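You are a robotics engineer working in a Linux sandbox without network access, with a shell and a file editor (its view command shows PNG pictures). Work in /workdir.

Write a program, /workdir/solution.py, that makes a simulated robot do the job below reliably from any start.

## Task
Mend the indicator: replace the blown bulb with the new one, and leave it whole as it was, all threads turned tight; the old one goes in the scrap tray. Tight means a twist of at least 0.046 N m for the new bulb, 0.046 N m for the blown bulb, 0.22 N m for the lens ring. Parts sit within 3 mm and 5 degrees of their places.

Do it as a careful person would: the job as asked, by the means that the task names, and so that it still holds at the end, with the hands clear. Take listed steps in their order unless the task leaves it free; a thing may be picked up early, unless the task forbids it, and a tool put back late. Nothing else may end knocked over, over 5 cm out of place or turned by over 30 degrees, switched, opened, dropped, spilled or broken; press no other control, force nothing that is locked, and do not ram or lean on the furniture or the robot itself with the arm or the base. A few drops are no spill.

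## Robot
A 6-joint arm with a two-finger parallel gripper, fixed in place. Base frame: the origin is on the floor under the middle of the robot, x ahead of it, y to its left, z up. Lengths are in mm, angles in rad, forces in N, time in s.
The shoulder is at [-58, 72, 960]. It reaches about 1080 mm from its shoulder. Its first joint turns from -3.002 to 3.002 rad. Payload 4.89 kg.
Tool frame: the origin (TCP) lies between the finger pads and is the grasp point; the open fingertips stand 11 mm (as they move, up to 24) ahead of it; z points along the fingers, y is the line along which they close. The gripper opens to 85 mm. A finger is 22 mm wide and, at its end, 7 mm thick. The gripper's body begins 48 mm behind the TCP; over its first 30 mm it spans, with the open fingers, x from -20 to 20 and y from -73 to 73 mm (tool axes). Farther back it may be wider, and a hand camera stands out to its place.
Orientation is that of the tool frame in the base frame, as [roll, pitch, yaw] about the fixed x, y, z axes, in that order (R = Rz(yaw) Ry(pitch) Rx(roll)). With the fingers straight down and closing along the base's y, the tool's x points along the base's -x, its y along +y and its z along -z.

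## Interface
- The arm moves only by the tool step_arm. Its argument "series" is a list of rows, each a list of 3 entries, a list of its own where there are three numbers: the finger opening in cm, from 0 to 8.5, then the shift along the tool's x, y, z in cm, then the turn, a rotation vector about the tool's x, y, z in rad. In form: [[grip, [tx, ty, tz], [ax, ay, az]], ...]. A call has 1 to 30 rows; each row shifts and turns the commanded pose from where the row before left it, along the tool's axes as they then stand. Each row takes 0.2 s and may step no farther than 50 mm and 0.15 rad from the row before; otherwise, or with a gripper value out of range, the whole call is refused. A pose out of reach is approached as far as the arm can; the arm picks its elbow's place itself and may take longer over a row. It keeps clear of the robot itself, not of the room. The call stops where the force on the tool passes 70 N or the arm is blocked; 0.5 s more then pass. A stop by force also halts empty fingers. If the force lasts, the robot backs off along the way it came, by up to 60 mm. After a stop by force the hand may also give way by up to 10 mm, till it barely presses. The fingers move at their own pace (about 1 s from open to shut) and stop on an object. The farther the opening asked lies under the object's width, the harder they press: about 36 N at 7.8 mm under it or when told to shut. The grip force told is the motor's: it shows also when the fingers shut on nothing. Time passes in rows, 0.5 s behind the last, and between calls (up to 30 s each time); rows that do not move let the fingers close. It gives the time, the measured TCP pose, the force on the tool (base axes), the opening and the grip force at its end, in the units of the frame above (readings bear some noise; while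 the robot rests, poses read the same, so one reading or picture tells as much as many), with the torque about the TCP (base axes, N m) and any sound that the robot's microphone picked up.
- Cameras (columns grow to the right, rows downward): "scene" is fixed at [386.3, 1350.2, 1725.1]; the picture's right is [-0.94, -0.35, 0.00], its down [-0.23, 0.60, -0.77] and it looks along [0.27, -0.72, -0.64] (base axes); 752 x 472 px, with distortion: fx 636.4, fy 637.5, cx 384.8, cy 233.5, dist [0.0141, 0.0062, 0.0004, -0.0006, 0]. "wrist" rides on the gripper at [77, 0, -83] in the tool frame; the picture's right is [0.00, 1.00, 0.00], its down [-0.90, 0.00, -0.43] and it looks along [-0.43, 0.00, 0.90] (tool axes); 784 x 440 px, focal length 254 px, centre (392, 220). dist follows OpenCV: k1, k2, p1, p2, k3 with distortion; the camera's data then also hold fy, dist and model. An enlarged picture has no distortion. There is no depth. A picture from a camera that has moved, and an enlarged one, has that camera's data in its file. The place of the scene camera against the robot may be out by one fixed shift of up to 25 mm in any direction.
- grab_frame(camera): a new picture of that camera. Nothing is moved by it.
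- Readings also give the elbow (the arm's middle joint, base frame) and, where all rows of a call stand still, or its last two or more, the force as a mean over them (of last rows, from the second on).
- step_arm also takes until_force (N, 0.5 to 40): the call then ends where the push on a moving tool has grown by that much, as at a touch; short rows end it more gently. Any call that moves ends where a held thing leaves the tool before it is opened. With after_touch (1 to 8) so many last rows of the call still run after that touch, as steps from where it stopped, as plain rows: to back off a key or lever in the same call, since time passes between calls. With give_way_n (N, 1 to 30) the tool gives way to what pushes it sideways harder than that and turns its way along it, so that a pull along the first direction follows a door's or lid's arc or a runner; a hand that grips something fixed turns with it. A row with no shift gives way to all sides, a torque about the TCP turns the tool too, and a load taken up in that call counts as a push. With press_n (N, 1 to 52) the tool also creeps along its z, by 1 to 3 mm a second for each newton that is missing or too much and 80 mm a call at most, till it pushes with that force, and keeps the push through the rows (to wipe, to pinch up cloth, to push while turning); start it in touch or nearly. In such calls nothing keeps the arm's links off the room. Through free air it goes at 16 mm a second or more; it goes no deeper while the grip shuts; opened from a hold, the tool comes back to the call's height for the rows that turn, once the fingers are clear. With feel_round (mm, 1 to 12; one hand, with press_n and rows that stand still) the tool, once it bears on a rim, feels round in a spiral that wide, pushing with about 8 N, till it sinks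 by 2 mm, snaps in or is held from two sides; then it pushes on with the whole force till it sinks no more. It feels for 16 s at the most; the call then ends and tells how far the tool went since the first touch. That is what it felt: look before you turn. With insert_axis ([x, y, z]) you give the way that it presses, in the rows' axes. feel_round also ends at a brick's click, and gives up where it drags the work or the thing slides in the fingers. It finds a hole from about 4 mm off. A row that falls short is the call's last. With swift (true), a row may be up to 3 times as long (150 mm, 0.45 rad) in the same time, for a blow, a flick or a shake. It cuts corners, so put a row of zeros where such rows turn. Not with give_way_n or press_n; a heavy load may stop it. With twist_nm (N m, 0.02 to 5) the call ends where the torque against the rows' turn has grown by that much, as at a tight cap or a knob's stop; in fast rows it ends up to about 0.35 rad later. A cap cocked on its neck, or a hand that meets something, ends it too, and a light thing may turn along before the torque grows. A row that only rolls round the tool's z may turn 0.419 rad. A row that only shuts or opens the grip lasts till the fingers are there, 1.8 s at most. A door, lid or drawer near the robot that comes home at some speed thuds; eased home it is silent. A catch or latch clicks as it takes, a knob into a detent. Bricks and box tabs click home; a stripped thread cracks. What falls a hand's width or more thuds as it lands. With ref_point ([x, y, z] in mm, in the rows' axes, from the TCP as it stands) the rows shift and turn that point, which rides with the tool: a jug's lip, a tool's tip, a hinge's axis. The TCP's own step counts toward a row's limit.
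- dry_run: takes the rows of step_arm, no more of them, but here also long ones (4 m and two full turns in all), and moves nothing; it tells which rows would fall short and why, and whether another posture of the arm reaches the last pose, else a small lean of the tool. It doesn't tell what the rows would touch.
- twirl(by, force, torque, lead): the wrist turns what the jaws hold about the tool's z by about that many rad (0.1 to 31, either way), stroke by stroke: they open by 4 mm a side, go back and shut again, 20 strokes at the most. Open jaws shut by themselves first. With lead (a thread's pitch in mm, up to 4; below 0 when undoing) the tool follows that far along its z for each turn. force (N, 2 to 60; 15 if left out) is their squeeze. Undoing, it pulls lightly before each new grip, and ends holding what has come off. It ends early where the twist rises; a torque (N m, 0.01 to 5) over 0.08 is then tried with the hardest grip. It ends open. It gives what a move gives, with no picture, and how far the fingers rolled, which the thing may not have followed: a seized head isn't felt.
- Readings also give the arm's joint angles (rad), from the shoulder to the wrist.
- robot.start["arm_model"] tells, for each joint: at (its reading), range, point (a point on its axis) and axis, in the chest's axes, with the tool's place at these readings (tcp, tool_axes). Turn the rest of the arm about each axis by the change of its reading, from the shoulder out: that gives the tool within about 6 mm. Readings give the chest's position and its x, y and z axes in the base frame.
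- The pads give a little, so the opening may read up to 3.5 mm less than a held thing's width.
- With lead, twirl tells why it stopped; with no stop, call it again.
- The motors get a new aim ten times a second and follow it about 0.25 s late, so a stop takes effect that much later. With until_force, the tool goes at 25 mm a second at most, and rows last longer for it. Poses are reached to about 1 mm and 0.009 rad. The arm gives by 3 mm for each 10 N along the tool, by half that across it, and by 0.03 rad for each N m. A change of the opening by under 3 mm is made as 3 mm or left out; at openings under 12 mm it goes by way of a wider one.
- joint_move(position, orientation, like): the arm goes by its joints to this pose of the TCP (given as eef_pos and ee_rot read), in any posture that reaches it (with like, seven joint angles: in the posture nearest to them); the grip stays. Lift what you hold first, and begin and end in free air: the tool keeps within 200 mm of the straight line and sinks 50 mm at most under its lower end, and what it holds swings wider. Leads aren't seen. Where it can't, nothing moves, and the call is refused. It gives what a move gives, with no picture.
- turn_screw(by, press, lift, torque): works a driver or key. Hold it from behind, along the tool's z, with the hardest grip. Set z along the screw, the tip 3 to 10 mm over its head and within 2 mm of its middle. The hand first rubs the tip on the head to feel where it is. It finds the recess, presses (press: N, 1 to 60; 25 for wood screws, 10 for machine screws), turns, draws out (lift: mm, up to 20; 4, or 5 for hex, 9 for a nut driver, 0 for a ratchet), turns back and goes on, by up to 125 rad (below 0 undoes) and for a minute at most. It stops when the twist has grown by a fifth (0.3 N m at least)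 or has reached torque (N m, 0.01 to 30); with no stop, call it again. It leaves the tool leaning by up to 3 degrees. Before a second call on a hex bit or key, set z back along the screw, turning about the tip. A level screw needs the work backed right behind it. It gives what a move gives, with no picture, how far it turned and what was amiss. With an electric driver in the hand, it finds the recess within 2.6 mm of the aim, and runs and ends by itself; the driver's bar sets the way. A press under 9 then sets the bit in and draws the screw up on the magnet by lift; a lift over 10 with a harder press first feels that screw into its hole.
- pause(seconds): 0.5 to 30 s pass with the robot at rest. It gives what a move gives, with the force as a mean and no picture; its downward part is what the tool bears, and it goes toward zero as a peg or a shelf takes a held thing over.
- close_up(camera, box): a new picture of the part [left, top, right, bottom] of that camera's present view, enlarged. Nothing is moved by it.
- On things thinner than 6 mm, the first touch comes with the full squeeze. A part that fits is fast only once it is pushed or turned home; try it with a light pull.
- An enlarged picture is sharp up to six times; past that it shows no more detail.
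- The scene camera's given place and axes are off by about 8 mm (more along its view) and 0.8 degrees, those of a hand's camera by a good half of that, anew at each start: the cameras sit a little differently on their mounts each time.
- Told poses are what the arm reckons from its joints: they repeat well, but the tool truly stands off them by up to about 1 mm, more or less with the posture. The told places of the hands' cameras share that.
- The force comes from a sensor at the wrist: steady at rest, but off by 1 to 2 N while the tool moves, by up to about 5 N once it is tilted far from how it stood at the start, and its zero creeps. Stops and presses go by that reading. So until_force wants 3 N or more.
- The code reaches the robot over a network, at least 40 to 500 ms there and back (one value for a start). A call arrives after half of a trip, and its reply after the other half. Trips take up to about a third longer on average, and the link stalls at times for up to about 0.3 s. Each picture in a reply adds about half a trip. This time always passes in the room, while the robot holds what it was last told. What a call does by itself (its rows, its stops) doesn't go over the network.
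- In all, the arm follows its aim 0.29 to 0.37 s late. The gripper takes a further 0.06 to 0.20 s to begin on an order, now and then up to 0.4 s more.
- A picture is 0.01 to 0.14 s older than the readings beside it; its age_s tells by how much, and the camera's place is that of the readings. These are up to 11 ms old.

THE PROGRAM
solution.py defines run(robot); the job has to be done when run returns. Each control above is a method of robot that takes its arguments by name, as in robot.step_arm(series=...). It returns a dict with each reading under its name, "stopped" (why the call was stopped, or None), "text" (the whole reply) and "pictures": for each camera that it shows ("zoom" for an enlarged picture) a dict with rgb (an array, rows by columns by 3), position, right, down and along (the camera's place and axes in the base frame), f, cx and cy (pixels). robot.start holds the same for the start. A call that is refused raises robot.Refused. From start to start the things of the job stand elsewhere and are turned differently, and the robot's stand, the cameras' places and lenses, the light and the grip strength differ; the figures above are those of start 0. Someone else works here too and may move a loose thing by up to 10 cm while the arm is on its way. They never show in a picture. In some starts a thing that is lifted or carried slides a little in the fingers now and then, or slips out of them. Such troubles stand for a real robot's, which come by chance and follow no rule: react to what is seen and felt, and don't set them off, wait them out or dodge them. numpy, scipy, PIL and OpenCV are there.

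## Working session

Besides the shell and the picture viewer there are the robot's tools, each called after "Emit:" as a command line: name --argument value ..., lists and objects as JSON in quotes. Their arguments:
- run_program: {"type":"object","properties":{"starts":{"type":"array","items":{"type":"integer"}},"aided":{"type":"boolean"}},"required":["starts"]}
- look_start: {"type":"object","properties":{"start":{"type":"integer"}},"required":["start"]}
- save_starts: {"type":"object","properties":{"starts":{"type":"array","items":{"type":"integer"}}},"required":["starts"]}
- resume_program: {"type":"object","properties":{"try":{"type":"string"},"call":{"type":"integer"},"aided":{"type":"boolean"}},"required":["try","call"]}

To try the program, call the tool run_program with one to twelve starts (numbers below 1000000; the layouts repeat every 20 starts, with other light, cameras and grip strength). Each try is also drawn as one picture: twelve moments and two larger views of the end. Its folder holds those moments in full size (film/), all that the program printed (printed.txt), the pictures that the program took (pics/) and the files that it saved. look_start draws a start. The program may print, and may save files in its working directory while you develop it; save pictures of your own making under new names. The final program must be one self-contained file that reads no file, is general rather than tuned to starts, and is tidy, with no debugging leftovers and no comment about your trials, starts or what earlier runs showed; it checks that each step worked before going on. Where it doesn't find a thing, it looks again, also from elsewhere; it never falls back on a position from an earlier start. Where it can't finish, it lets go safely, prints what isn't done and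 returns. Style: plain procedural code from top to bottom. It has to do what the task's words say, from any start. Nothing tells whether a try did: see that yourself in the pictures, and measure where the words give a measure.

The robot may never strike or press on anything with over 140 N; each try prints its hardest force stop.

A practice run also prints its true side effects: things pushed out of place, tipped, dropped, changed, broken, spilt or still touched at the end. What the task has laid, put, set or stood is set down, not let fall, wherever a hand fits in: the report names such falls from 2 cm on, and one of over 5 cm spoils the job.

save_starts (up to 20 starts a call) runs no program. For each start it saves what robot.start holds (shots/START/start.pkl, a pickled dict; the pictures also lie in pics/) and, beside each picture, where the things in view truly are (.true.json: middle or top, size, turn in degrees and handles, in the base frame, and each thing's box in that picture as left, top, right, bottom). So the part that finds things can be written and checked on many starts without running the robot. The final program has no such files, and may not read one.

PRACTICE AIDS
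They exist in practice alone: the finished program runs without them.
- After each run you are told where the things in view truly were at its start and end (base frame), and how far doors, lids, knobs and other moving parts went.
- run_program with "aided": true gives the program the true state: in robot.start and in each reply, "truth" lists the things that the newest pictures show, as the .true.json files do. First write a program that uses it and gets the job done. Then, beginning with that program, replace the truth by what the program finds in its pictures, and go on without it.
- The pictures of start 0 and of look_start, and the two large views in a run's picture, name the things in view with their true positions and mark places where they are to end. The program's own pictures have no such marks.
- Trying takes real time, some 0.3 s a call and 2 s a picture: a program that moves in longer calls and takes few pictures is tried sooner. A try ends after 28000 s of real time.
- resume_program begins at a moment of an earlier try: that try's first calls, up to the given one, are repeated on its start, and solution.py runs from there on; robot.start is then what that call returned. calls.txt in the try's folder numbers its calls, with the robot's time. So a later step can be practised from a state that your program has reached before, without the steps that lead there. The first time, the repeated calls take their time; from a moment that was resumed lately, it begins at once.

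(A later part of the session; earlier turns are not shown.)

View /workdir/runs/022_start115/film.png

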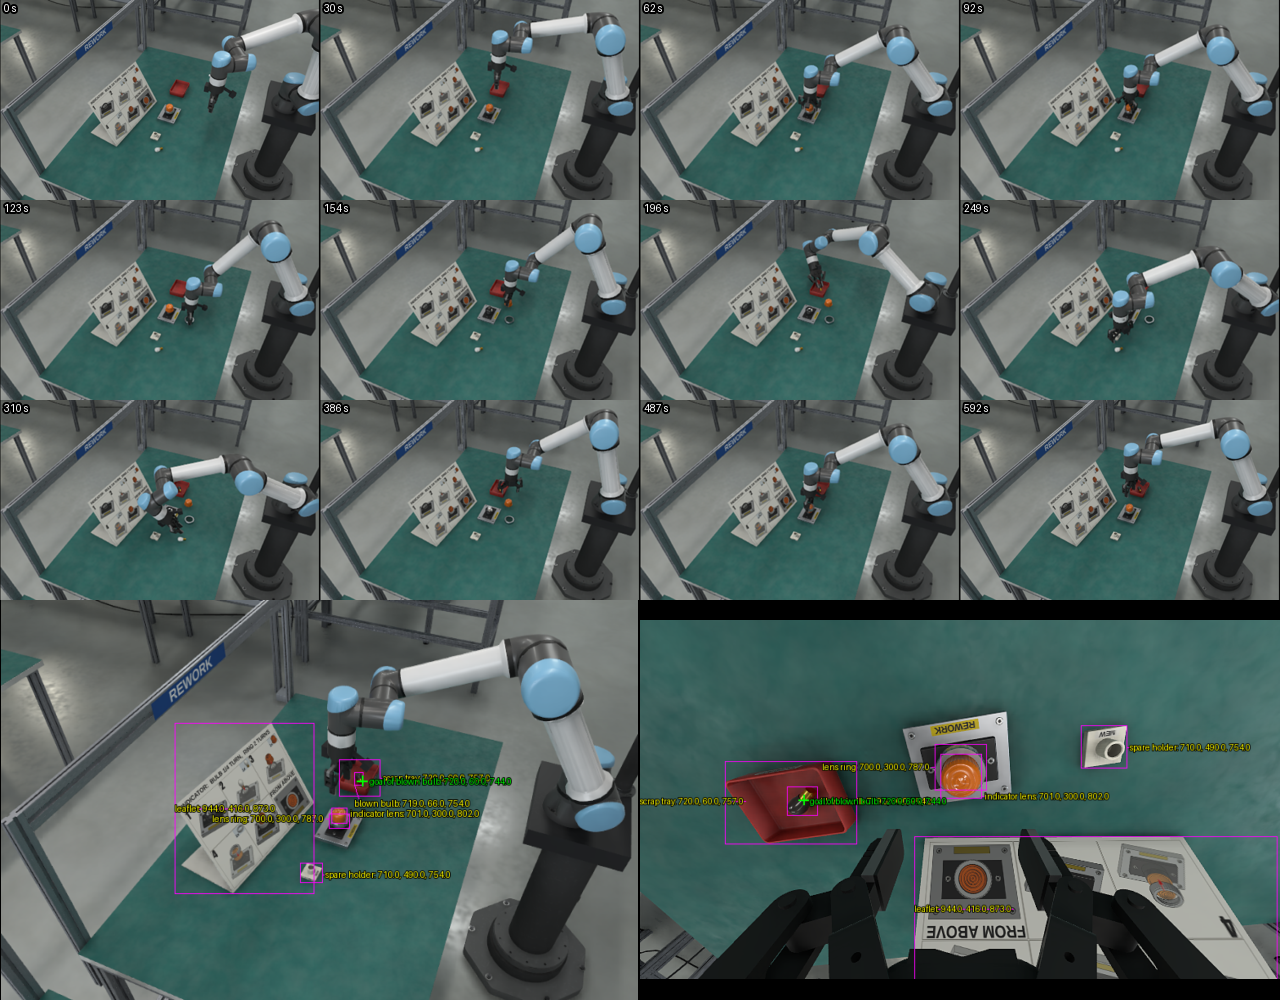

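```bash
cd /workdir && cat build.sh && cat dev/p1_head.py dev/p2_see.py
```

```text
#!/bin/bash
cd /workdir; cat dev/p1_head.py dev/p2_see.py dev/p3_find.py dev/p4_hand.py dev/p5_job.py > dev/sol.py
if [ "$1" = final ]; then cp dev/sol.py solution.py; else cat dev/sol.py dev/dbg.py > solution.py; fi
python3 -m py_compile solution.py
"""Mend the indicator: ring off, lens off, blown bulb to the tray, new bulb in, lens on, ring on.

Lengths are in mm, angles in rad, forces in N and torques in N m. Every part is a solid of
revolution; its pose is the middle of its foot and the direction of its axis.
"""
from types import SimpleNamespace

import cv2
import numpy as np
from scipy.optimize import least_squares
from scipy.spatial.transform import Rotation

UP = np.array([0.0, 0.0, 1.0])

# The arm and the hand. Boxes are (x, y, z) ranges in the tool frame.
ARM_LENGTH, SIDE_OFFSET, WRIST_LINK, TOOL_LENGTH = 817.0, 134.0, 100.0, 242.0
ROLL_LIMIT, STROKE = 2.85, 2.45
MOST_TILT = 0.8
CAMERA = np.array([77.0, 0.0, -83.0])
HAND_BOXES = [((-20, 20), (-73, 73), (-85, -45)), ((-38, 38), (-38, 38), (-190, -95)),
              ((40, 98), (-15, 15), (-112, -77)), ((-58, -35), (-20, 20), (-120, -80)),
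              ((-65, 65), (-65, 65), (-300, -190))]

# The indicator, in the frame of its plate: x points away from the label, z is over the bench.
USUAL_BENCH = 740.0
SCREWS = np.array([[-45, -55, 17.3], [-45, 55, 17.3], [45, -55, 17.3], [45, 55, 17.3],
                   [0, -39, 25.3], [0, 39, 25.3]])
LABEL = np.array([-42.0, 0.0, 14.0])
HOUSING_TOP, TRAY_FLOOR, TRAY_RIM = 46.5, 4.0, 35.0

# The parts. outline: convex pieces, as the shade that marks each and its (height, radius) profile;
# waist: how far from its foot it is gripped; squeeze: the opening that holds it; seat and entry:
# the height of its foot when it is home and when it rests on its thread; carry: the height of the
# TCP that takes it over the indicator; twist: what it is tightened to, well over what is asked.
CAP = [(0.3, 7.25), (16, 7.25)]
GLASS = [(16, 8.6), (20, 10), (24, 11.2), (28, 12.1), (32, 12.5), (35, 12.5), (38, 11.8),
         (41.1, 10.7), (44.1, 8.3), (45.5, 5.5), (46.5, 3), (47, 0.3)]
BULB = dict(shape=CAP + GLASS, width=25, length=47, waist=33.5, squeeze=20, seat=27.5, entry=28.3,
            carry=100, turns=0.25, twist=0.11)
NEW = SimpleNamespace(name="new bulb", outline=[("yellow", CAP), ("pale", GLASS)], **BULB)
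BLOWN = SimpleNamespace(name="blown bulb", outline=[("yellow", CAP), ("dark", GLASS)], **BULB)
SPIGOT, FLANGE = [(0, 19), (5, 19)], [(4.8, 25.2), (7.5, 25.2)]
DOME = [(7.5, 21.8), (33, 21.9), (37.7, 18.5), (39.5, 14), (41, 5)]
LENS = SimpleNamespace(name="lens", outline=[("orange", piece) for piece in (SPIGOT, FLANGE, DOME)],
                       shape=SPIGOT + FLANGE + DOME, width=43, length=41, waist=23, squeeze=37, seat=42,
                       entry=42, carry=120)
RING = SimpleNamespace(name="lens ring", outline=[("bare", [(16, 28.8)]), ("mat", [(16, 22)])],
                       shape=[(0, 30), (16, 30)], width=60, length=16, waist=14, squeeze=51, seat=39,
                       entry=43, carry=115, turns=2, twist=0.33)

hand = SimpleNamespace()
bench = SimpleNamespace()


class Trouble(Exception):
    """A step that did not work."""


# ---------------------------------------------------------------- geometry

def unit(v):
    return v / np.maximum(np.linalg.norm(v, axis=-1, keepdims=True), 1e-9)


def turn(vector):
    return Rotation.from_rotvec(vector).as_matrix()


def angle(a, b):
    return float(np.arccos(np.clip(a @ b, -1, 1)))


def swing(a, b):
    """The shortest turn from direction a to direction b, as a rotation vector."""
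    return unit(np.cross(a, b)) * angle(a, b)


def frame(axis):
    """Some axes whose z is the given one."""
    x = unit(np.cross(np.eye(3)[np.abs(axis).argmin()], axis))
    return np.column_stack([x, np.cross(axis, x), axis])


def level(heading):
    return np.array([np.cos(heading), np.sin(heading), 0.0])


def over(point, height):
    """The point at a height over the bench."""
    return np.array([point[0], point[1], bench.z + height])


def circle(count):
    angles = np.linspace(0, 2 * np.pi, count, endpoint=False)
    return np.column_stack([np.cos(angles), np.sin(angles), 0 * angles])


def posed(foot, axis):
    return SimpleNamespace(foot=foot, axis=axis)


def surface(profile, pose):
    """Points on a solid of revolution."""
    return pose.foot + np.concatenate([r * circle(60) + s * UP for s, r in profile]) @ frame(pose.axis).T


def apart(a, b):
    return float(np.hypot(*(a - b)[:2]))


# ---------------------------------------------------------------- the arm

def posture(place, axes):
    """For a tool pose: the reach that the arm has to spare, and the angle of its last joint."""
    wrist = place - TOOL_LENGTH * axes[:, 2] - hand.shoulder
    offset = np.arcsin(min(1.0, SIDE_OFFSET / np.hypot(*wrist[:2])))
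    side = level(np.arctan2(wrist[1], wrist[0]) - offset + np.pi / 2)
    link = unit(np.cross(axes[:, 2], side))
    spare = ARM_LENGTH - np.linalg.norm(wrist - WRIST_LINK * link - SIDE_OFFSET * side)
    return spare, np.arctan2(link @ axes[:, 1], -link @ axes[:, 0])


def reachable(place, axes):
    spare, roll = posture(place, axes)
    return spare > 12 and abs(roll) < ROLL_LIMIT


def facing(point, roll=0.0, lean=0.0):
    """Tool axes that point down and lean outward; at no roll the camera is on the robot's side."""
    out = point - hand.shoulder
    heading = np.arctan2(out[1], out[0]) - np.arcsin(min(1.0, SIDE_OFFSET / np.hypot(*out[:2])))
    return turn(heading * UP) @ turn([0, np.pi - lean, 0]) @ turn(roll * UP)


def note(reply):
    hand.reply = reply
    hand.place = np.array(reply["eef_pos"], float)
    hand.axes = Rotation.from_euler("xyz", reply["ee_rot"]).as_matrix()


def send(rows, **stops):
    note(hand.robot.step_arm(series=rows, **stops))
    return not hand.reply["stopped"]


def still(count):
    return [[hand.opening / 10, [0, 0, 0], [0, 0, 0]]] * count


def take_stock(weight=1.0):
    """Draws the reckoning of the commanded pose towards the measured pose."""
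    hand.aim = hand.aim + weight * (hand.place - hand.aim)
    hand.aim_axes = turn(weight * Rotation.from_matrix(hand.axes @ hand.aim_axes.T).as_rotvec()) @ hand.aim_axes


def move(place, axes=None, step=35.0, twist=0.14, **stops):
    """Moves the TCP along a straight line. Tells whether it got there without a stop."""
    start, start_axes = hand.aim, hand.aim_axes
    axes = start_axes if axes is None else axes
    tip = swing(start_axes[:, 2], axes[:, 2])
    roll = Rotation.from_matrix((turn(tip) @ start_axes).T @ axes).as_rotvec()[2]
    joint_turn = posture(place, axes)[1] - posture(start, start_axes)[1]
    roll += 2 * np.pi * round((joint_turn - roll) / (2 * np.pi))
    count = 1 + int(max(np.linalg.norm(place - start) / step, np.hypot(np.linalg.norm(tip), roll) / twist))
    rows, here, here_axes = [], start, start_axes
    for t in np.linspace(0, 1, count + 1)[1:]:
        # The robot takes shifts in tenths of a millimetre; each row makes up for the rounding before it.
        shift = np.round(here_axes.T @ (start + t * (place - start) - here), 1)
        next_axes = turn(t * tip) @ start_axes @ turn(t * roll * UP)
        rows.append([hand.opening / 10, (shift / 10).tolist(),
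                     Rotation.from_matrix(here_axes.T @ next_axes).as_rotvec().tolist()])
        here, here_axes = here + here_axes @ shift, next_axes
    rows += still(2)
    arrived = all(send(rows[i:i + 30], **stops) for i in range(0, len(rows), 30))
    hand.aim, hand.aim_axes = here, axes
    if not arrived:
        take_stock()
    elif place[2] > bench.z + 95:
        take_stock(1.0 if np.linalg.norm(hand.place - here) > 1.2 else 0.3)
    return arrived


def travel(place, axes=None):
    """A move through free air. It goes on after a held thing has left the fingers."""
    axes = hand.aim_axes if axes is None else axes
    for _ in range(3):
        if move(place, axes):
            return
        if "held thing" not in hand.reply["stopped"]:
            break
    raise Trouble("the arm was stopped on its way: " + hand.reply["stopped"])


def feel(place, force=4.0, step=4.0):
    """Moves gently towards a place. Tells whether something was touched on the way."""
    for _ in range(3):
        if move(place, step=step, until_force=force):
            return False
        if "held thing" not in hand.reply["stopped"]:
            break
    return True


def jaws(opening):
    hand.opening = float(opening)
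    if not send(still(1)):
        take_stock()
        send(still(1))


def holding(part):
    return hand.reply["width"] > hand.opening + 1.5 and hand.reply["width"] > part.width - 4


def fingertip(opening):
    """How far the fingertips stand ahead of the TCP."""
    return np.sqrt(57.15 ** 2 - (opening / 2 - 4.9) ** 2) - 32.3


def rise(height):
    """Takes the TCP straight up to a height over the bench, leaning outward if the reach ends."""
    if hand.aim[2] < bench.z + height:
        travel(*within_reach(over(hand.aim, height), hand.aim_axes))


def within_reach(place, axes):
    across = np.cross(unit((place - hand.shoulder) * [1, 1, 0]), UP)
    for lean in np.arange(0, 0.8, 0.04):
        if posture(place, turn(lean * across) @ axes)[0] > 5:
            break
    return place, turn(lean * across) @ axes


# ---------------------------------------------------------------- pictures

def as_view(picture, place=None):
    """A picture with its camera, and the shades in which the things of the job stand out."""
    r, g, b = cv2.split(cv2.GaussianBlur(picture["rgb"].astype(np.float32), (0, 0), 0.8))
    top = np.maximum(np.maximum(r, g), b) + 10
    mat = (np.minimum(g, b) - r) / top
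    shade = dict(mat=mat, bare=-mat, pale=r / 150, dark=-np.log(top) / 2,
                 brass=(np.minimum(r, g) - b) / top, yellow=(g - b) / top, orange=(r - b) / top, red=(r - g) / top,
                 light=np.log(np.minimum(r, b) + 10))
    place = picture["position"] if place is None else place
    axes = np.column_stack([picture[name] for name in ("right", "down", "along")])
    return SimpleNamespace(shade=shade, place=np.array(place), axes=axes, f=picture["f"],
                           centre=np.array([picture["cx"], picture["cy"]]) - 0.5)


def mounted(view, mount):
    """The view with the shift and turn of the camera on its mount taken into account."""
    return SimpleNamespace(**dict(vars(view), place=view.place + view.axes @ mount[:3],
                                  axes=view.axes @ turn(mount[3:] / 1000)))


def project(view, points):
    seen = (np.asarray(points) - view.place) @ view.axes
    return view.f * seen[..., :2] / np.maximum(seen[..., 2:], 1) + view.centre


def on_level(view, pixel, height):
    """Where a pixel's ray meets the plane at a height over the bench."""
    ray = view.axes @ np.append((pixel - view.centre) / view.f, 1)
    return view.place + ray * (bench.z + height - view.place[2]) / min(ray[2], -1e-3)


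def sample(view, shade, pixels):
    """A shade at pixels; NaN outside the picture."""
    grid = np.asarray(pixels, np.float32).reshape(len(pixels), -1, 2)
    values = cv2.remap(view.shade[shade], grid, None, cv2.INTER_LINEAR, borderValue=np.nan)
    return values.reshape(np.shape(pixels)[:-1])


def square(middle, half, step):
    """A level grid of points; x grows along its rows."""
    line = np.arange(-half, half + step / 2, step)
    return middle + np.stack(np.broadcast_arrays(line[None], line[:, None], 0.0), -1)


def snap(point=None, zoom=1):
    """A picture of the hand's camera, enlarged around a point if asked."""
    if zoom == 1:
        picture = hand.robot.grab_frame(camera="wrist")["pictures"]["wrist"]
    else:
        seen = (hand.axes.T @ (point - hand.place) - CAMERA) @ hand.camera_axes
        half = hand.camera_centre / zoom
        middle = hand.camera_centre + hand.camera_f * seen[:2] / seen[2]
        middle = np.clip(middle, half, 2 * hand.camera_centre - half)
        box = [int(round(edge)) for edge in (*(middle - half), *(middle + half))]
        picture = hand.robot.close_up(camera="wrist", box=box)["pictures"]["zoom"]
    return mounted(as_view(picture, hand.place + hand.axes @ CAMERA), hand.mount)


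def look_at(point, roll=0.0, height=115.0, zoom=2, lean=0.0):
    """Takes a picture of a point, with the TCP at a height over it."""
    for lean in np.arange(lean, 0.9, 0.05):
        axes = facing(point, roll, lean)
        place = point - axes[:, 2] * height / np.cos(lean)
        if reachable(place, axes):
            break
    else:
        raise Trouble("a place to look from is out of reach")
    rise(min(115, place[2] - bench.z))
    travel(place, axes)
    return snap(point, zoom)


def blobs(view, mask, height, least, most):
    """The patches of a mask whose size (mm², seen squarely) fits, as (middle, size, pixels)."""
    count, labels, stats, middles = cv2.connectedComponentsWithStats(mask.astype(np.uint8))
    found = []
    for i in 1 + np.flatnonzero(stats[1:, cv2.CC_STAT_AREA] >= 8):
        middle = on_level(view, middles[i], height)
        offset = middle - view.place
        depth = offset @ view.axes[:, 2]
        size = stats[i, cv2.CC_STAT_AREA] * (depth / view.f) ** 2 * depth / np.linalg.norm(offset)
        if least < size < most and apart(middle, hand.shoulder) < 1150:
            found.append((middle, size, np.argwhere(labels == i)[:, ::-1]))
    return found


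def is_orange(view):
    return (view.shade["orange"] > 0.5) & (view.shade["brass"] > 0.13) & (view.shade["red"] > 0.33)


def is_brass(view):
    return (view.shade["brass"] > 0.3) & (view.shade["red"] < 0.33)


def is_red(view):
    return (view.shade["red"] > 0.35) & (view.shade["brass"] < 0.1)


def mat_around(view, point, radius):
    """The share of a circle on the bench that shows bare mat."""
    return float(np.mean(sample(view, "mat", project(view, over(point, 0) + radius * circle(60))) > 0.2))


def find_round(view, shade, middle, half, radii, step):
    """The best match to a flat ring that is strong in a shade, within a level square.

    radii: of its hole, of its rim, and up to which its surroundings count.
    """
    hole, rim, outer = radii
    distance = np.linalg.norm(square(np.zeros(3), outer, step), axis=-1)
    pattern = np.clip(np.minimum(distance - hole, rim - distance) / (3 * step) + 0.5, 0, 1)
    grid = square(middle, half + outer, step)
    image = sample(view, shade, project(view, grid))
    image = np.nan_to_num(image, nan=float(np.median(view.shade[shade][::8, ::8])))
    match = cv2.matchTemplate(image, pattern.astype(np.float32), cv2.TM_CCOEFF_NORMED,
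                              mask=(distance < outer).astype(np.float32))
    match[~(np.abs(match) <= 1)] = 0
    row, column = np.unravel_index(match.argmax(), match.shape)
    return grid[row + len(distance) // 2, column + len(distance) // 2], float(match.max())


def silhouette(view, part, foot, axis):
    """Piece by piece: its shade, its visible outline (from the foot), the pixels and their normals."""
    hulls = []
    for shade, profile in part.outline:
        points = surface(profile, posed(0, axis))
        pixels = project(view, foot + points).astype(np.float32)
        corners = cv2.convexHull(pixels, returnPoints=False).ravel()
        corners = np.append(corners, corners[0])
        hulls.append((shade, points[corners], pixels[corners], len(profile) > 1))
    pieces = []
    for shade, points, hull, _ in hulls:
        run = np.append(0, np.cumsum(np.linalg.norm(np.diff(hull, axis=0), axis=1)))
        even = np.linspace(0, run[-1], 64, endpoint=False)
        points = np.column_stack([np.interp(even, run, values) for values in points.T])
        pixels = project(view, foot + points)
        normals = unit(np.roll(pixels, -1, 0) - np.roll(pixels, 1, 0))[:, ::-1] * [1, -1]
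        covers = [other for _, _, other, solid in hulls if solid and other is not hull]
        shown = [all(cv2.pointPolygonTest(c, tuple(p), True) < -1 for c in covers) for p in pixels]
        if any(shown):
            pieces.append((shade, points[shown], pixels[shown], normals[shown]))
    return pieces


def fit(views, part, pose, spans=(5, 3, 1.5, 0.8, 0.8)):
    """Draws a part's outline onto the edges in the views. Gives its pose and the share that agrees."""
    foot, axis = pose.foot, pose.axis
    for span in spans:
        edges, total = [], 1
        for view in views:
            scale = view.f / np.linalg.norm(foot - view.place)
            steps = np.arange(-span * scale - 2, span * scale + 2.1, 0.5)
            for shade, points, pixels, normals in silhouette(view, part, foot, axis):
                values = sample(view, shade, pixels[:, None] + steps[:, None] * normals[:, None])
                drop = np.nan_to_num(values[:, :-4] - values[:, 4:])
                best = (drop * np.exp(-0.5 * (steps[2:-2] / span / scale) ** 2)).argmax(1)
                clear = drop[np.arange(len(best)), best] > 0.08
                found = pixels + steps[2:-2][best, None] * normals
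                edges.append((view, points[clear], found[clear], normals[clear] / scale))
                total += len(best)
        across = frame(axis)[:, :2] / 30

        def misses(change):
            tipped = turn(across @ change[3:]).T
            return np.concatenate([((project(view, foot + change[:3] + points @ tipped) - found) * normals).sum(1)
                                   for view, points, found, normals in edges] + [0.05 * change])

        result = least_squares(misses, np.zeros(5), loss="cauchy", f_scale=span / 4, max_nfev=10)
        foot, axis = foot + result.x[:3], turn(across @ result.x[3:]) @ axis
    return SimpleNamespace(foot=foot, axis=axis, share=(np.abs(result.fun[:-5]) < 0.6).sum() / total)


# ---------------------------------------------------------------- finding the indicator

def spot_indicator(view):
    """The orange lens that has mat all round its plate; those drawn on the card have not."""
    lenses = [middle for middle, _, _ in blobs(view, is_orange(view), 65, 700, 3500)
              if apart(middle, hand.shoulder) < 950 and mat_around(view, middle, 125) > 0.5]
    return max(lenses, key=lambda middle: mat_around(view, middle, 125), default=None)


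def spot_plate(view):
    """The rough middle and heading of the plate, from the lens and the label beside it."""
    lens = spot_indicator(view)
    if lens is None:
        return None
    labels = [blob for blob in blobs(view, is_brass(view), LABEL[2], 300, 1500) if apart(blob[0], lens) < 75]
    if not labels:
        return None
    middle, _, pixels = max(labels, key=lambda blob: blob[1])
    spread = np.cov(np.array([on_level(view, pixel, LABEL[2])[:2] for pixel in pixels]).T)
    back = np.append(np.linalg.eigh(spread)[1][:, 0], 0)
    back *= np.sign(back @ (lens - middle))
    return over(middle - LABEL[0] * back, 0), np.arctan2(back[1], back[0])


def calibrate(views, middle, heading):
    """Solves for the camera's mount and the plate's pose from the screws. None if they disagree."""
    def screws(guess):
        return guess[6:9] + SCREWS @ turn(guess[9] * UP).T

    def misses(guess):
        true_views = [mounted(view, guess[:6]) for view in views]
        return np.concatenate([project(true_views[k], screws(guess)[i]) - pixel for k, i, pixel in seen]
                              + [guess[:6] / 30])

    guess = np.r_[np.zeros(6), middle, heading]
    for half, step in ((16, 0.3), (4, 0.2), (1.5, 0.1)):
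        seen = []
        for k, view in enumerate(views):
            view = mounted(view, guess[:6])
            for i, screw in enumerate(screws(guess)):
                found, match = find_round(view, "light", screw, half, (2.1, 9, 3.3), step)
                if match > 0.8:
                    seen.append((k, i, project(view, found)))
        if len(seen) < 3 * len(views):
            return None
        result = least_squares(misses, guess, loss="soft_l1", f_scale=0.7)
        guess = result.x
    return guess if np.percentile(np.abs(result.fun), 90) < 1.5 else None


def find_indicator(scene):
    """Finds the indicator and the bench's height, and learns how the hand's camera sits."""
    rough = spot_indicator(scene)
    places = [] if rough is None else [rough]
    places += [hand.shoulder + 600 * level(heading) for heading in (0.5, 1.1, -0.1, 1.7, -0.7)]
    for attempt, place in enumerate(places):
        rise(310)
        view = look_at(over(place, 0), height=310, zoom=1)
        lens = spot_indicator(view)
        if lens is None:
            continue
        plate = spot_plate(look_at(over(lens, 20), 0.3 - 0.2 * attempt, height=170))
        if plate is None:
            continue
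        views = [look_at(over(plate[0], 20), roll + 0.1 * attempt, height, lean=lean) for roll, height, lean in
                 ((1.8, 125, 0), (0.3, 110, 0.4), (0.2, 170, 0), (-1.3, 125, 0), (-2.6, 115, 0.5))]
        solved = calibrate(views, *plate)
        if solved is not None:
            hand.mount = solved[:6]
            bench.z, bench.middle, bench.axes = solved[8], solved[6:9], turn(solved[9] * UP)
            return
    raise Trouble("the indicator was not found")


def begin(robot):
    start = robot.start
    hand.robot, hand.opening, hand.part, hand.mount = robot, 85.0, None, np.zeros(6)
    note(start)
    hand.aim, hand.aim_axes = hand.place, hand.axes
    hand.shoulder = np.array(start["chest position"]) + start["arm_model"]["point"][0]
    wrist = as_view(start["pictures"]["wrist"])
    hand.camera_axes, hand.camera_f, hand.camera_centre = hand.axes.T @ wrist.axes, wrist.f, wrist.centre + 0.5
    bench.z, bench.top = USUAL_BENCH, LENS.seat + LENS.length
```

```bash
cd /workdir && cat dev/p3_find.py dev/p4_hand.py
```

```text
# ---------------------------------------------------------------- finding the loose things

def on_plate(points):
    return (points - bench.middle) @ bench.axes


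def overview(attempt=0):
    """A picture of the whole work place; each attempt takes it from elsewhere."""
    side, roll = ((0, 0), (150, 0.6), (-150, -0.6), (0, 1.6))[attempt % 4]
    return look_at(bench.middle + bench.axes @ [-40, side, 0], roll, height=280, zoom=1)


def free_room(views):
    """A function that tells how far points stand, sideways, from the things on the bench.

    Room is free where some view shows the mat behind it. Behind the indicator, all else counts as
    the card, which is tall and leans back.
    """
    grid = square(bench.middle, 480, 2)
    back, side, _ = np.moveaxis(on_plate(grid), -1, 0)
    plate = (np.abs(back) < 55) & (np.abs(side) < 65)
    fixed = np.select([np.hypot(back, side) < 30, (np.abs(back) < 31) & (np.abs(side) < 47)], [bench.top, 25], 17)
    taken, layers = np.ones(plate.shape, bool), []
    for height in range(0, 92, 4):
        if height < 46:
            for view in views:
                taken &= ~(sample(view, "mat", project(view, grid + height * UP)) > 0.2)
        else:
            taken &= back > 100
        free = ~np.where(plate, fixed > height, taken)
        layers.append(2 * cv2.distanceTransform(free.astype(np.uint8), cv2.DIST_L2, 5))
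    layers = np.array(layers)

    def room(points):
        receding = 0.4 * np.maximum(points[..., 2:] - bench.z - 90, 0) * bench.axes[:, 0]
        cells = np.round((points - receding - grid[0, 0] - 3 * UP) / [2, 2, 4]).astype(int)[..., ::-1]
        return layers[tuple(np.moveaxis(np.clip(cells, 0, np.array(layers.shape) - 1), -1, 0))]

    return room


def free_spot(radius=70):
    """The nearest place on the robot's side of the indicator that has bare mat all round."""
    places = square(bench.middle, 300, 10).reshape(-1, 3)
    places = places[(on_plate(places)[:, 0] < -60) & np.array([330 < apart(p, hand.shoulder) < 850 for p in places])]
    return places[(5 * np.minimum(bench.room(places), radius) - np.linalg.norm(places - bench.middle, axis=1)).argmax()]


def spot(part, view, middle, half):
    """Places around a middle that look like the ring, the lens or a bulb's cap; the nearest first."""
    if part is RING:
        place, match = find_round(view, "bare", over(middle, RING.length), half, (22, 29, 36), 1.5)
        return [place] if match > 0.55 else []
    found = blobs(view, is_orange(view), 22, 700, 4000) if part is LENS else blobs(view, is_brass(view), 10, 40, 420)
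    places = [place for place, _, _ in found if apart(place, middle) < half]
    return sorted(places, key=lambda place: apart(place, middle))


def guesses(part, place):
    """The ways in which a part can rest with its spotted feature at a place."""
    if part is RING:
        return [posed(place - RING.length * UP, UP)]
    mark, rise = (20, -0.1) if part is LENS else (8, 0.1)
    axes = [UP, *unit(circle(12) + rise * UP)]
    return [posed(place - mark * axis, axis) for axis in axes]


def best_fit(views, part, poses):
    rough = sorted((fit(views, part, pose, (8, 4, 2)) for pose in poses), key=lambda pose: -pose.share)
    return max((fit(views, part, pose) for pose in rough[:3]), key=lambda pose: pose.share)


def locate(part):
    """Finds a loose part, and notes the free room on the bench."""
    hand.opening = 85.0
    for attempt in range(4):
        wide = overview(attempt)
        places = [place for place in spot(part, wide, bench.middle, 420) if mat_around(wide, place, 100) > 0.4]
        for place in places[:4]:
            views, seen = [], []
            for roll in (0, 2, -2):
                views.append(look_at(place, roll + 0.2 * attempt, height=100))
                seen += spot(part, views[-1], place, 60)[:1]
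            if len(seen) < 2:
                continue
            pose = best_fit(views, part, guesses(part, np.mean(seen, axis=0)))
            if pose.share > 0.55:
                if angle(pose.axis, UP) < 0.03:
                    pose = posed(pose.foot + part.waist * (pose.axis - UP), UP)
                for view in views:
                    outline = project(view, surface([(s, r + 1.5) for s, r in part.shape], pose))
                    cv2.fillConvexPoly(view.shade["mat"], cv2.convexHull(outline.astype(np.int32)), 1.0)
                bench.room = free_room(views + [wide])
                return pose
    raise Trouble(f"the {part.name} was not found")


def spot_tray(view):
    """The middle of the scrap tray's floor and the tray's outline in the picture, or None."""
    trays = blobs(view, is_red(view), 20, 5000, 25000)
    if not trays:
        return None
    outline = cv2.convexHull(max(trays, key=lambda blob: blob[1])[2].astype(np.int32))
    rim = np.array([on_level(view, pixel, TRAY_RIM)[:2] for pixel in outline[:, 0]], np.float32)
    return over(cv2.minAreaRect(rim)[0], TRAY_FLOOR), outline


def locate_tray():
    """Finds the tray. Gives the middle of its floor, and whether a dark bulb lies in it."""
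    hand.opening = 85.0
    for attempt in range(4):
        wide = overview(attempt)
        rough = spot_tray(wide)
        view = rough and look_at(rough[0], height=190, zoom=1.5)
        tray = view and spot_tray(view)
        if tray:
            inside = cv2.fillConvexPoly(np.zeros(view.shade["red"].shape, np.uint8), tray[1], 1) > 0
            filled = bool(blobs(view, inside & (view.shade["red"] < 0.2), 15, 250, 1000))
            bench.room = free_room([wide, view])
            return tray[0], filled
    raise Trouble("the scrap tray was not found")


# ---------------------------------------------------------------- taking and setting down

def box_points(boxes, step):
    return np.concatenate([np.stack(np.meshgrid(*[np.linspace(a, b, 2 + int(abs(b - a) / step)) for a, b in box]), -1)
                           .reshape(-1, 3) for box in boxes])


def crowding(places, axes, opening):
    """For each of some tool poses: by how much the fingers and the hand lack room."""
    tip, inner = fingertip(opening), opening / 2
    fingers = [((-11, 11), (side * inner, side * (inner + thickness)), depth) for side in (-1, 1)
               for thickness, depth in ((7, (tip - 7, tip)), (13, (-15, tip - 7)), (30, (-45, -15)))]
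    lack = 0
    for points, margin, floor in ((box_points(fingers, 6), 7, 0), (box_points(HAND_BOXES, 18), 16, 15)):
        points = np.array(places)[:, None] + points @ np.array(axes).transpose(0, 2, 1)
        gaps = np.where(points[..., 2] > bench.z + floor, bench.room(points), 0)
        lack += np.maximum(1 - gaps.min(axis=1) / margin, 0) ** 2 + np.sqrt(np.mean(gaps == 0, axis=1)) * 5
    return lack


def grip_place(centre, axes, width):
    """The TCP that puts the pads on a point while the fingers' lowest corner clears the bench."""
    inset = (centre[2] - bench.z - 1.5) / (abs(axes[2, 0]) + abs(axes[2, 2]))
    return centre + axes @ [np.sign(axes[2, 0]) * max(11 - inset, 0), 0, min(inset, 12) - fingertip(width)]


def plan_grip(part, pose):
    """The best grip with level jaws, as (place, axes, width).

    A grip from which the part can be stood up is worth most; a bulb may also be taken end to end.
    """
    lying = abs(pose.axis[2]) < 0.7
    along = unit(pose.axis * [1, 1, 0])
    best, least = None, np.inf
    for across in circle(48) @ turn(np.arctan2(along[1], along[0]) * UP).T:
        skew = abs(across @ along) * lying
        if skew < 0.4:
            centre, width, penalty = pose.foot + part.waist * pose.axis, part.width, 2 * skew
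        elif skew > 0.999 and part in (NEW, BLOWN):
            centre, width, penalty = pose.foot + part.length / 2 * pose.axis, part.length + 1, 2
        else:
            continue
        for lean in np.linspace(-0.8, 0.8, 17):
            ahead = turn(lean * across) @ -UP
            axes = np.column_stack([np.cross(across, ahead), across, ahead])
            place = grip_place(centre, axes, width)
            if not (reachable(place, axes) and reachable(place + 60 * UP, axes)):
                continue
            tilt = angle(ahead, -pose.axis)
            cost = penalty + 0.1 * abs(posture(place, axes)[1]) + 2 * lying * (axes[:, 0] @ along > 0.5)
            if part is BLOWN or tilt > MOST_TILT:
                cost += 3 + abs(lean)
            else:
                cost += tilt + 2 * max(abs(lean) - 0.7, 0)
            if cost < least:
                cost += 10 * crowding([place], [axes], width + 9)[0]
                if cost < least:
                    best, least = (place, axes, width), cost
    if best is None:
        raise Trouble(f"the {part.name} is out of reach")
    return best


def in_hand(pose):
    return posed(hand.axes.T @ (pose.foot - hand.place), hand.axes.T @ pose.axis)


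def close_on(part, pose, width):
    """Shuts the fingers on a part and notes how it sits in them. Tells whether it was there."""
    jaws(width - (part.width - part.squeeze))
    send(still(2))
    if abs(hand.reply["width"] - width + 0.5) > 3:
        let_go()
        return False
    hand.part, hand.held = part, in_hand(pose)
    middle = part.waist if width == part.width else part.length / 2
    hand.held.foot[1] = -middle * hand.held.axis[1]
    return True


def let_go(height=115):
    """Opens the fingers a little and takes them clear."""
    jaws(min(85, max(hand.reply["width"], hand.opening) + 10))
    hand.part = None
    rise(height)


def pick(part):
    """Takes a loose part and lifts it."""
    pose = locate(part)
    place, axes, width = plan_grip(part, pose)
    hand.opening = width + 9
    travel(*within_reach(over(place, 110), axes))
    travel(over(place, max(place[2] - bench.z + 50, 70)), axes)
    if fit([snap(pose.foot, 2)], part, pose, (0.8,)).share < 0.3:
        raise Trouble(f"the {part.name} is no longer where it was seen")
    if feel(place, 5):
        raise Trouble(f"the fingers met something on their way to the {part.name}")
    if not close_on(part, pose, width):
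        raise Trouble(f"the fingers missed the {part.name}")
    travel(place + 25 * UP)
    rise(part.carry)


def still_held(part):
    if not holding(part):
        raise Trouble(f"the {part.name} slipped out of the fingers")


def inspect(part):
    """Measures how the held part sits in the fingers, with bare mat behind it."""
    still_held(part)
    place = free_spot()
    axes = facing(place)
    travel(over(place, part.carry) + 50 * axes[:, 0], axes)
    still_held(part)
    pose = posed(hand.place + hand.axes @ hand.held.foot, hand.axes @ hand.held.axis)
    view = snap(pose.foot + part.length / 2 * pose.axis, 2)
    found = fit([view], part, pose)
    if found.share < 0.6:
        waist = pose.foot + part.waist * pose.axis
        tipped = [turn(tip * hand.axes[:, 1]) @ pose.axis for tip in (0, -0.3, 0.3, -0.6, 0.6)]
        found = best_fit([view], part, [posed(waist - part.waist * axis - drop * UP, axis)
                                        for axis in tipped for drop in (0, 6)])
    if found.share > 0.35:
        hand.held = in_hand(found)


def upright():
    """Tool axes with which the held part stands upright."""
    return turn(swing(hand.aim_axes @ hand.held.axis, UP)) @ hand.aim_axes


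def lying(slope):
    """Tool axes with which the held part's axis rises by a slope, with as little lean as that takes."""
    def miss(axes):
        return abs(np.pi / 2 - angle(axes @ hand.held.axis, UP) - slope) - 0.1 * axes[2, 0] + 0.2 * abs(axes[2, 0])

    return min((facing(hand.aim, lean=lean) for lean in np.arange(-0.85, 0.86, 0.02)), key=miss)


def plan_put(part, place, axes):
    """The tool pose, of any heading, that sets the held part's lowest point on a place."""
    poses = []
    for heading in np.arange(0, 2 * np.pi, np.pi / 12):
        turned = turn(heading * UP) @ axes
        points = surface(part.shape, hand.held) @ turned.T
        pose = place - [*points.mean(axis=0)[:2], points[:, 2].min()], turned
        if reachable(*pose) and reachable(over(pose[0], part.carry), turned):
            poses.append(pose)
    if not poses:
        raise Trouble(f"the place for the {part.name} is out of reach")
    costs = 10 * crowding(*zip(*poses), part.width + 10) + [0.1 * abs(posture(*pose)[1]) for pose in poses]
    return poses[costs.argmin()]


def lower(part, place, axes, careful=8.0):
    """Lowers the held part till it bears, slowly over the last mm. Tells how far over the place that is."""
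    travel(over(place, max(part.carry, place[2] - bench.z + careful)), axes)
    still_held(part)
    touched = feel(place + careful * UP) or feel(place - 5 * UP, step=1)
    still_held(part)
    return hand.place[2] - place[2] if touched else -5.0


def set_down(part, place, axes):
    high = lower(part, *plan_put(part, place, axes))
    if high > 12:
        raise Trouble(f"something is in the way of the {part.name}")
    let_go()
```

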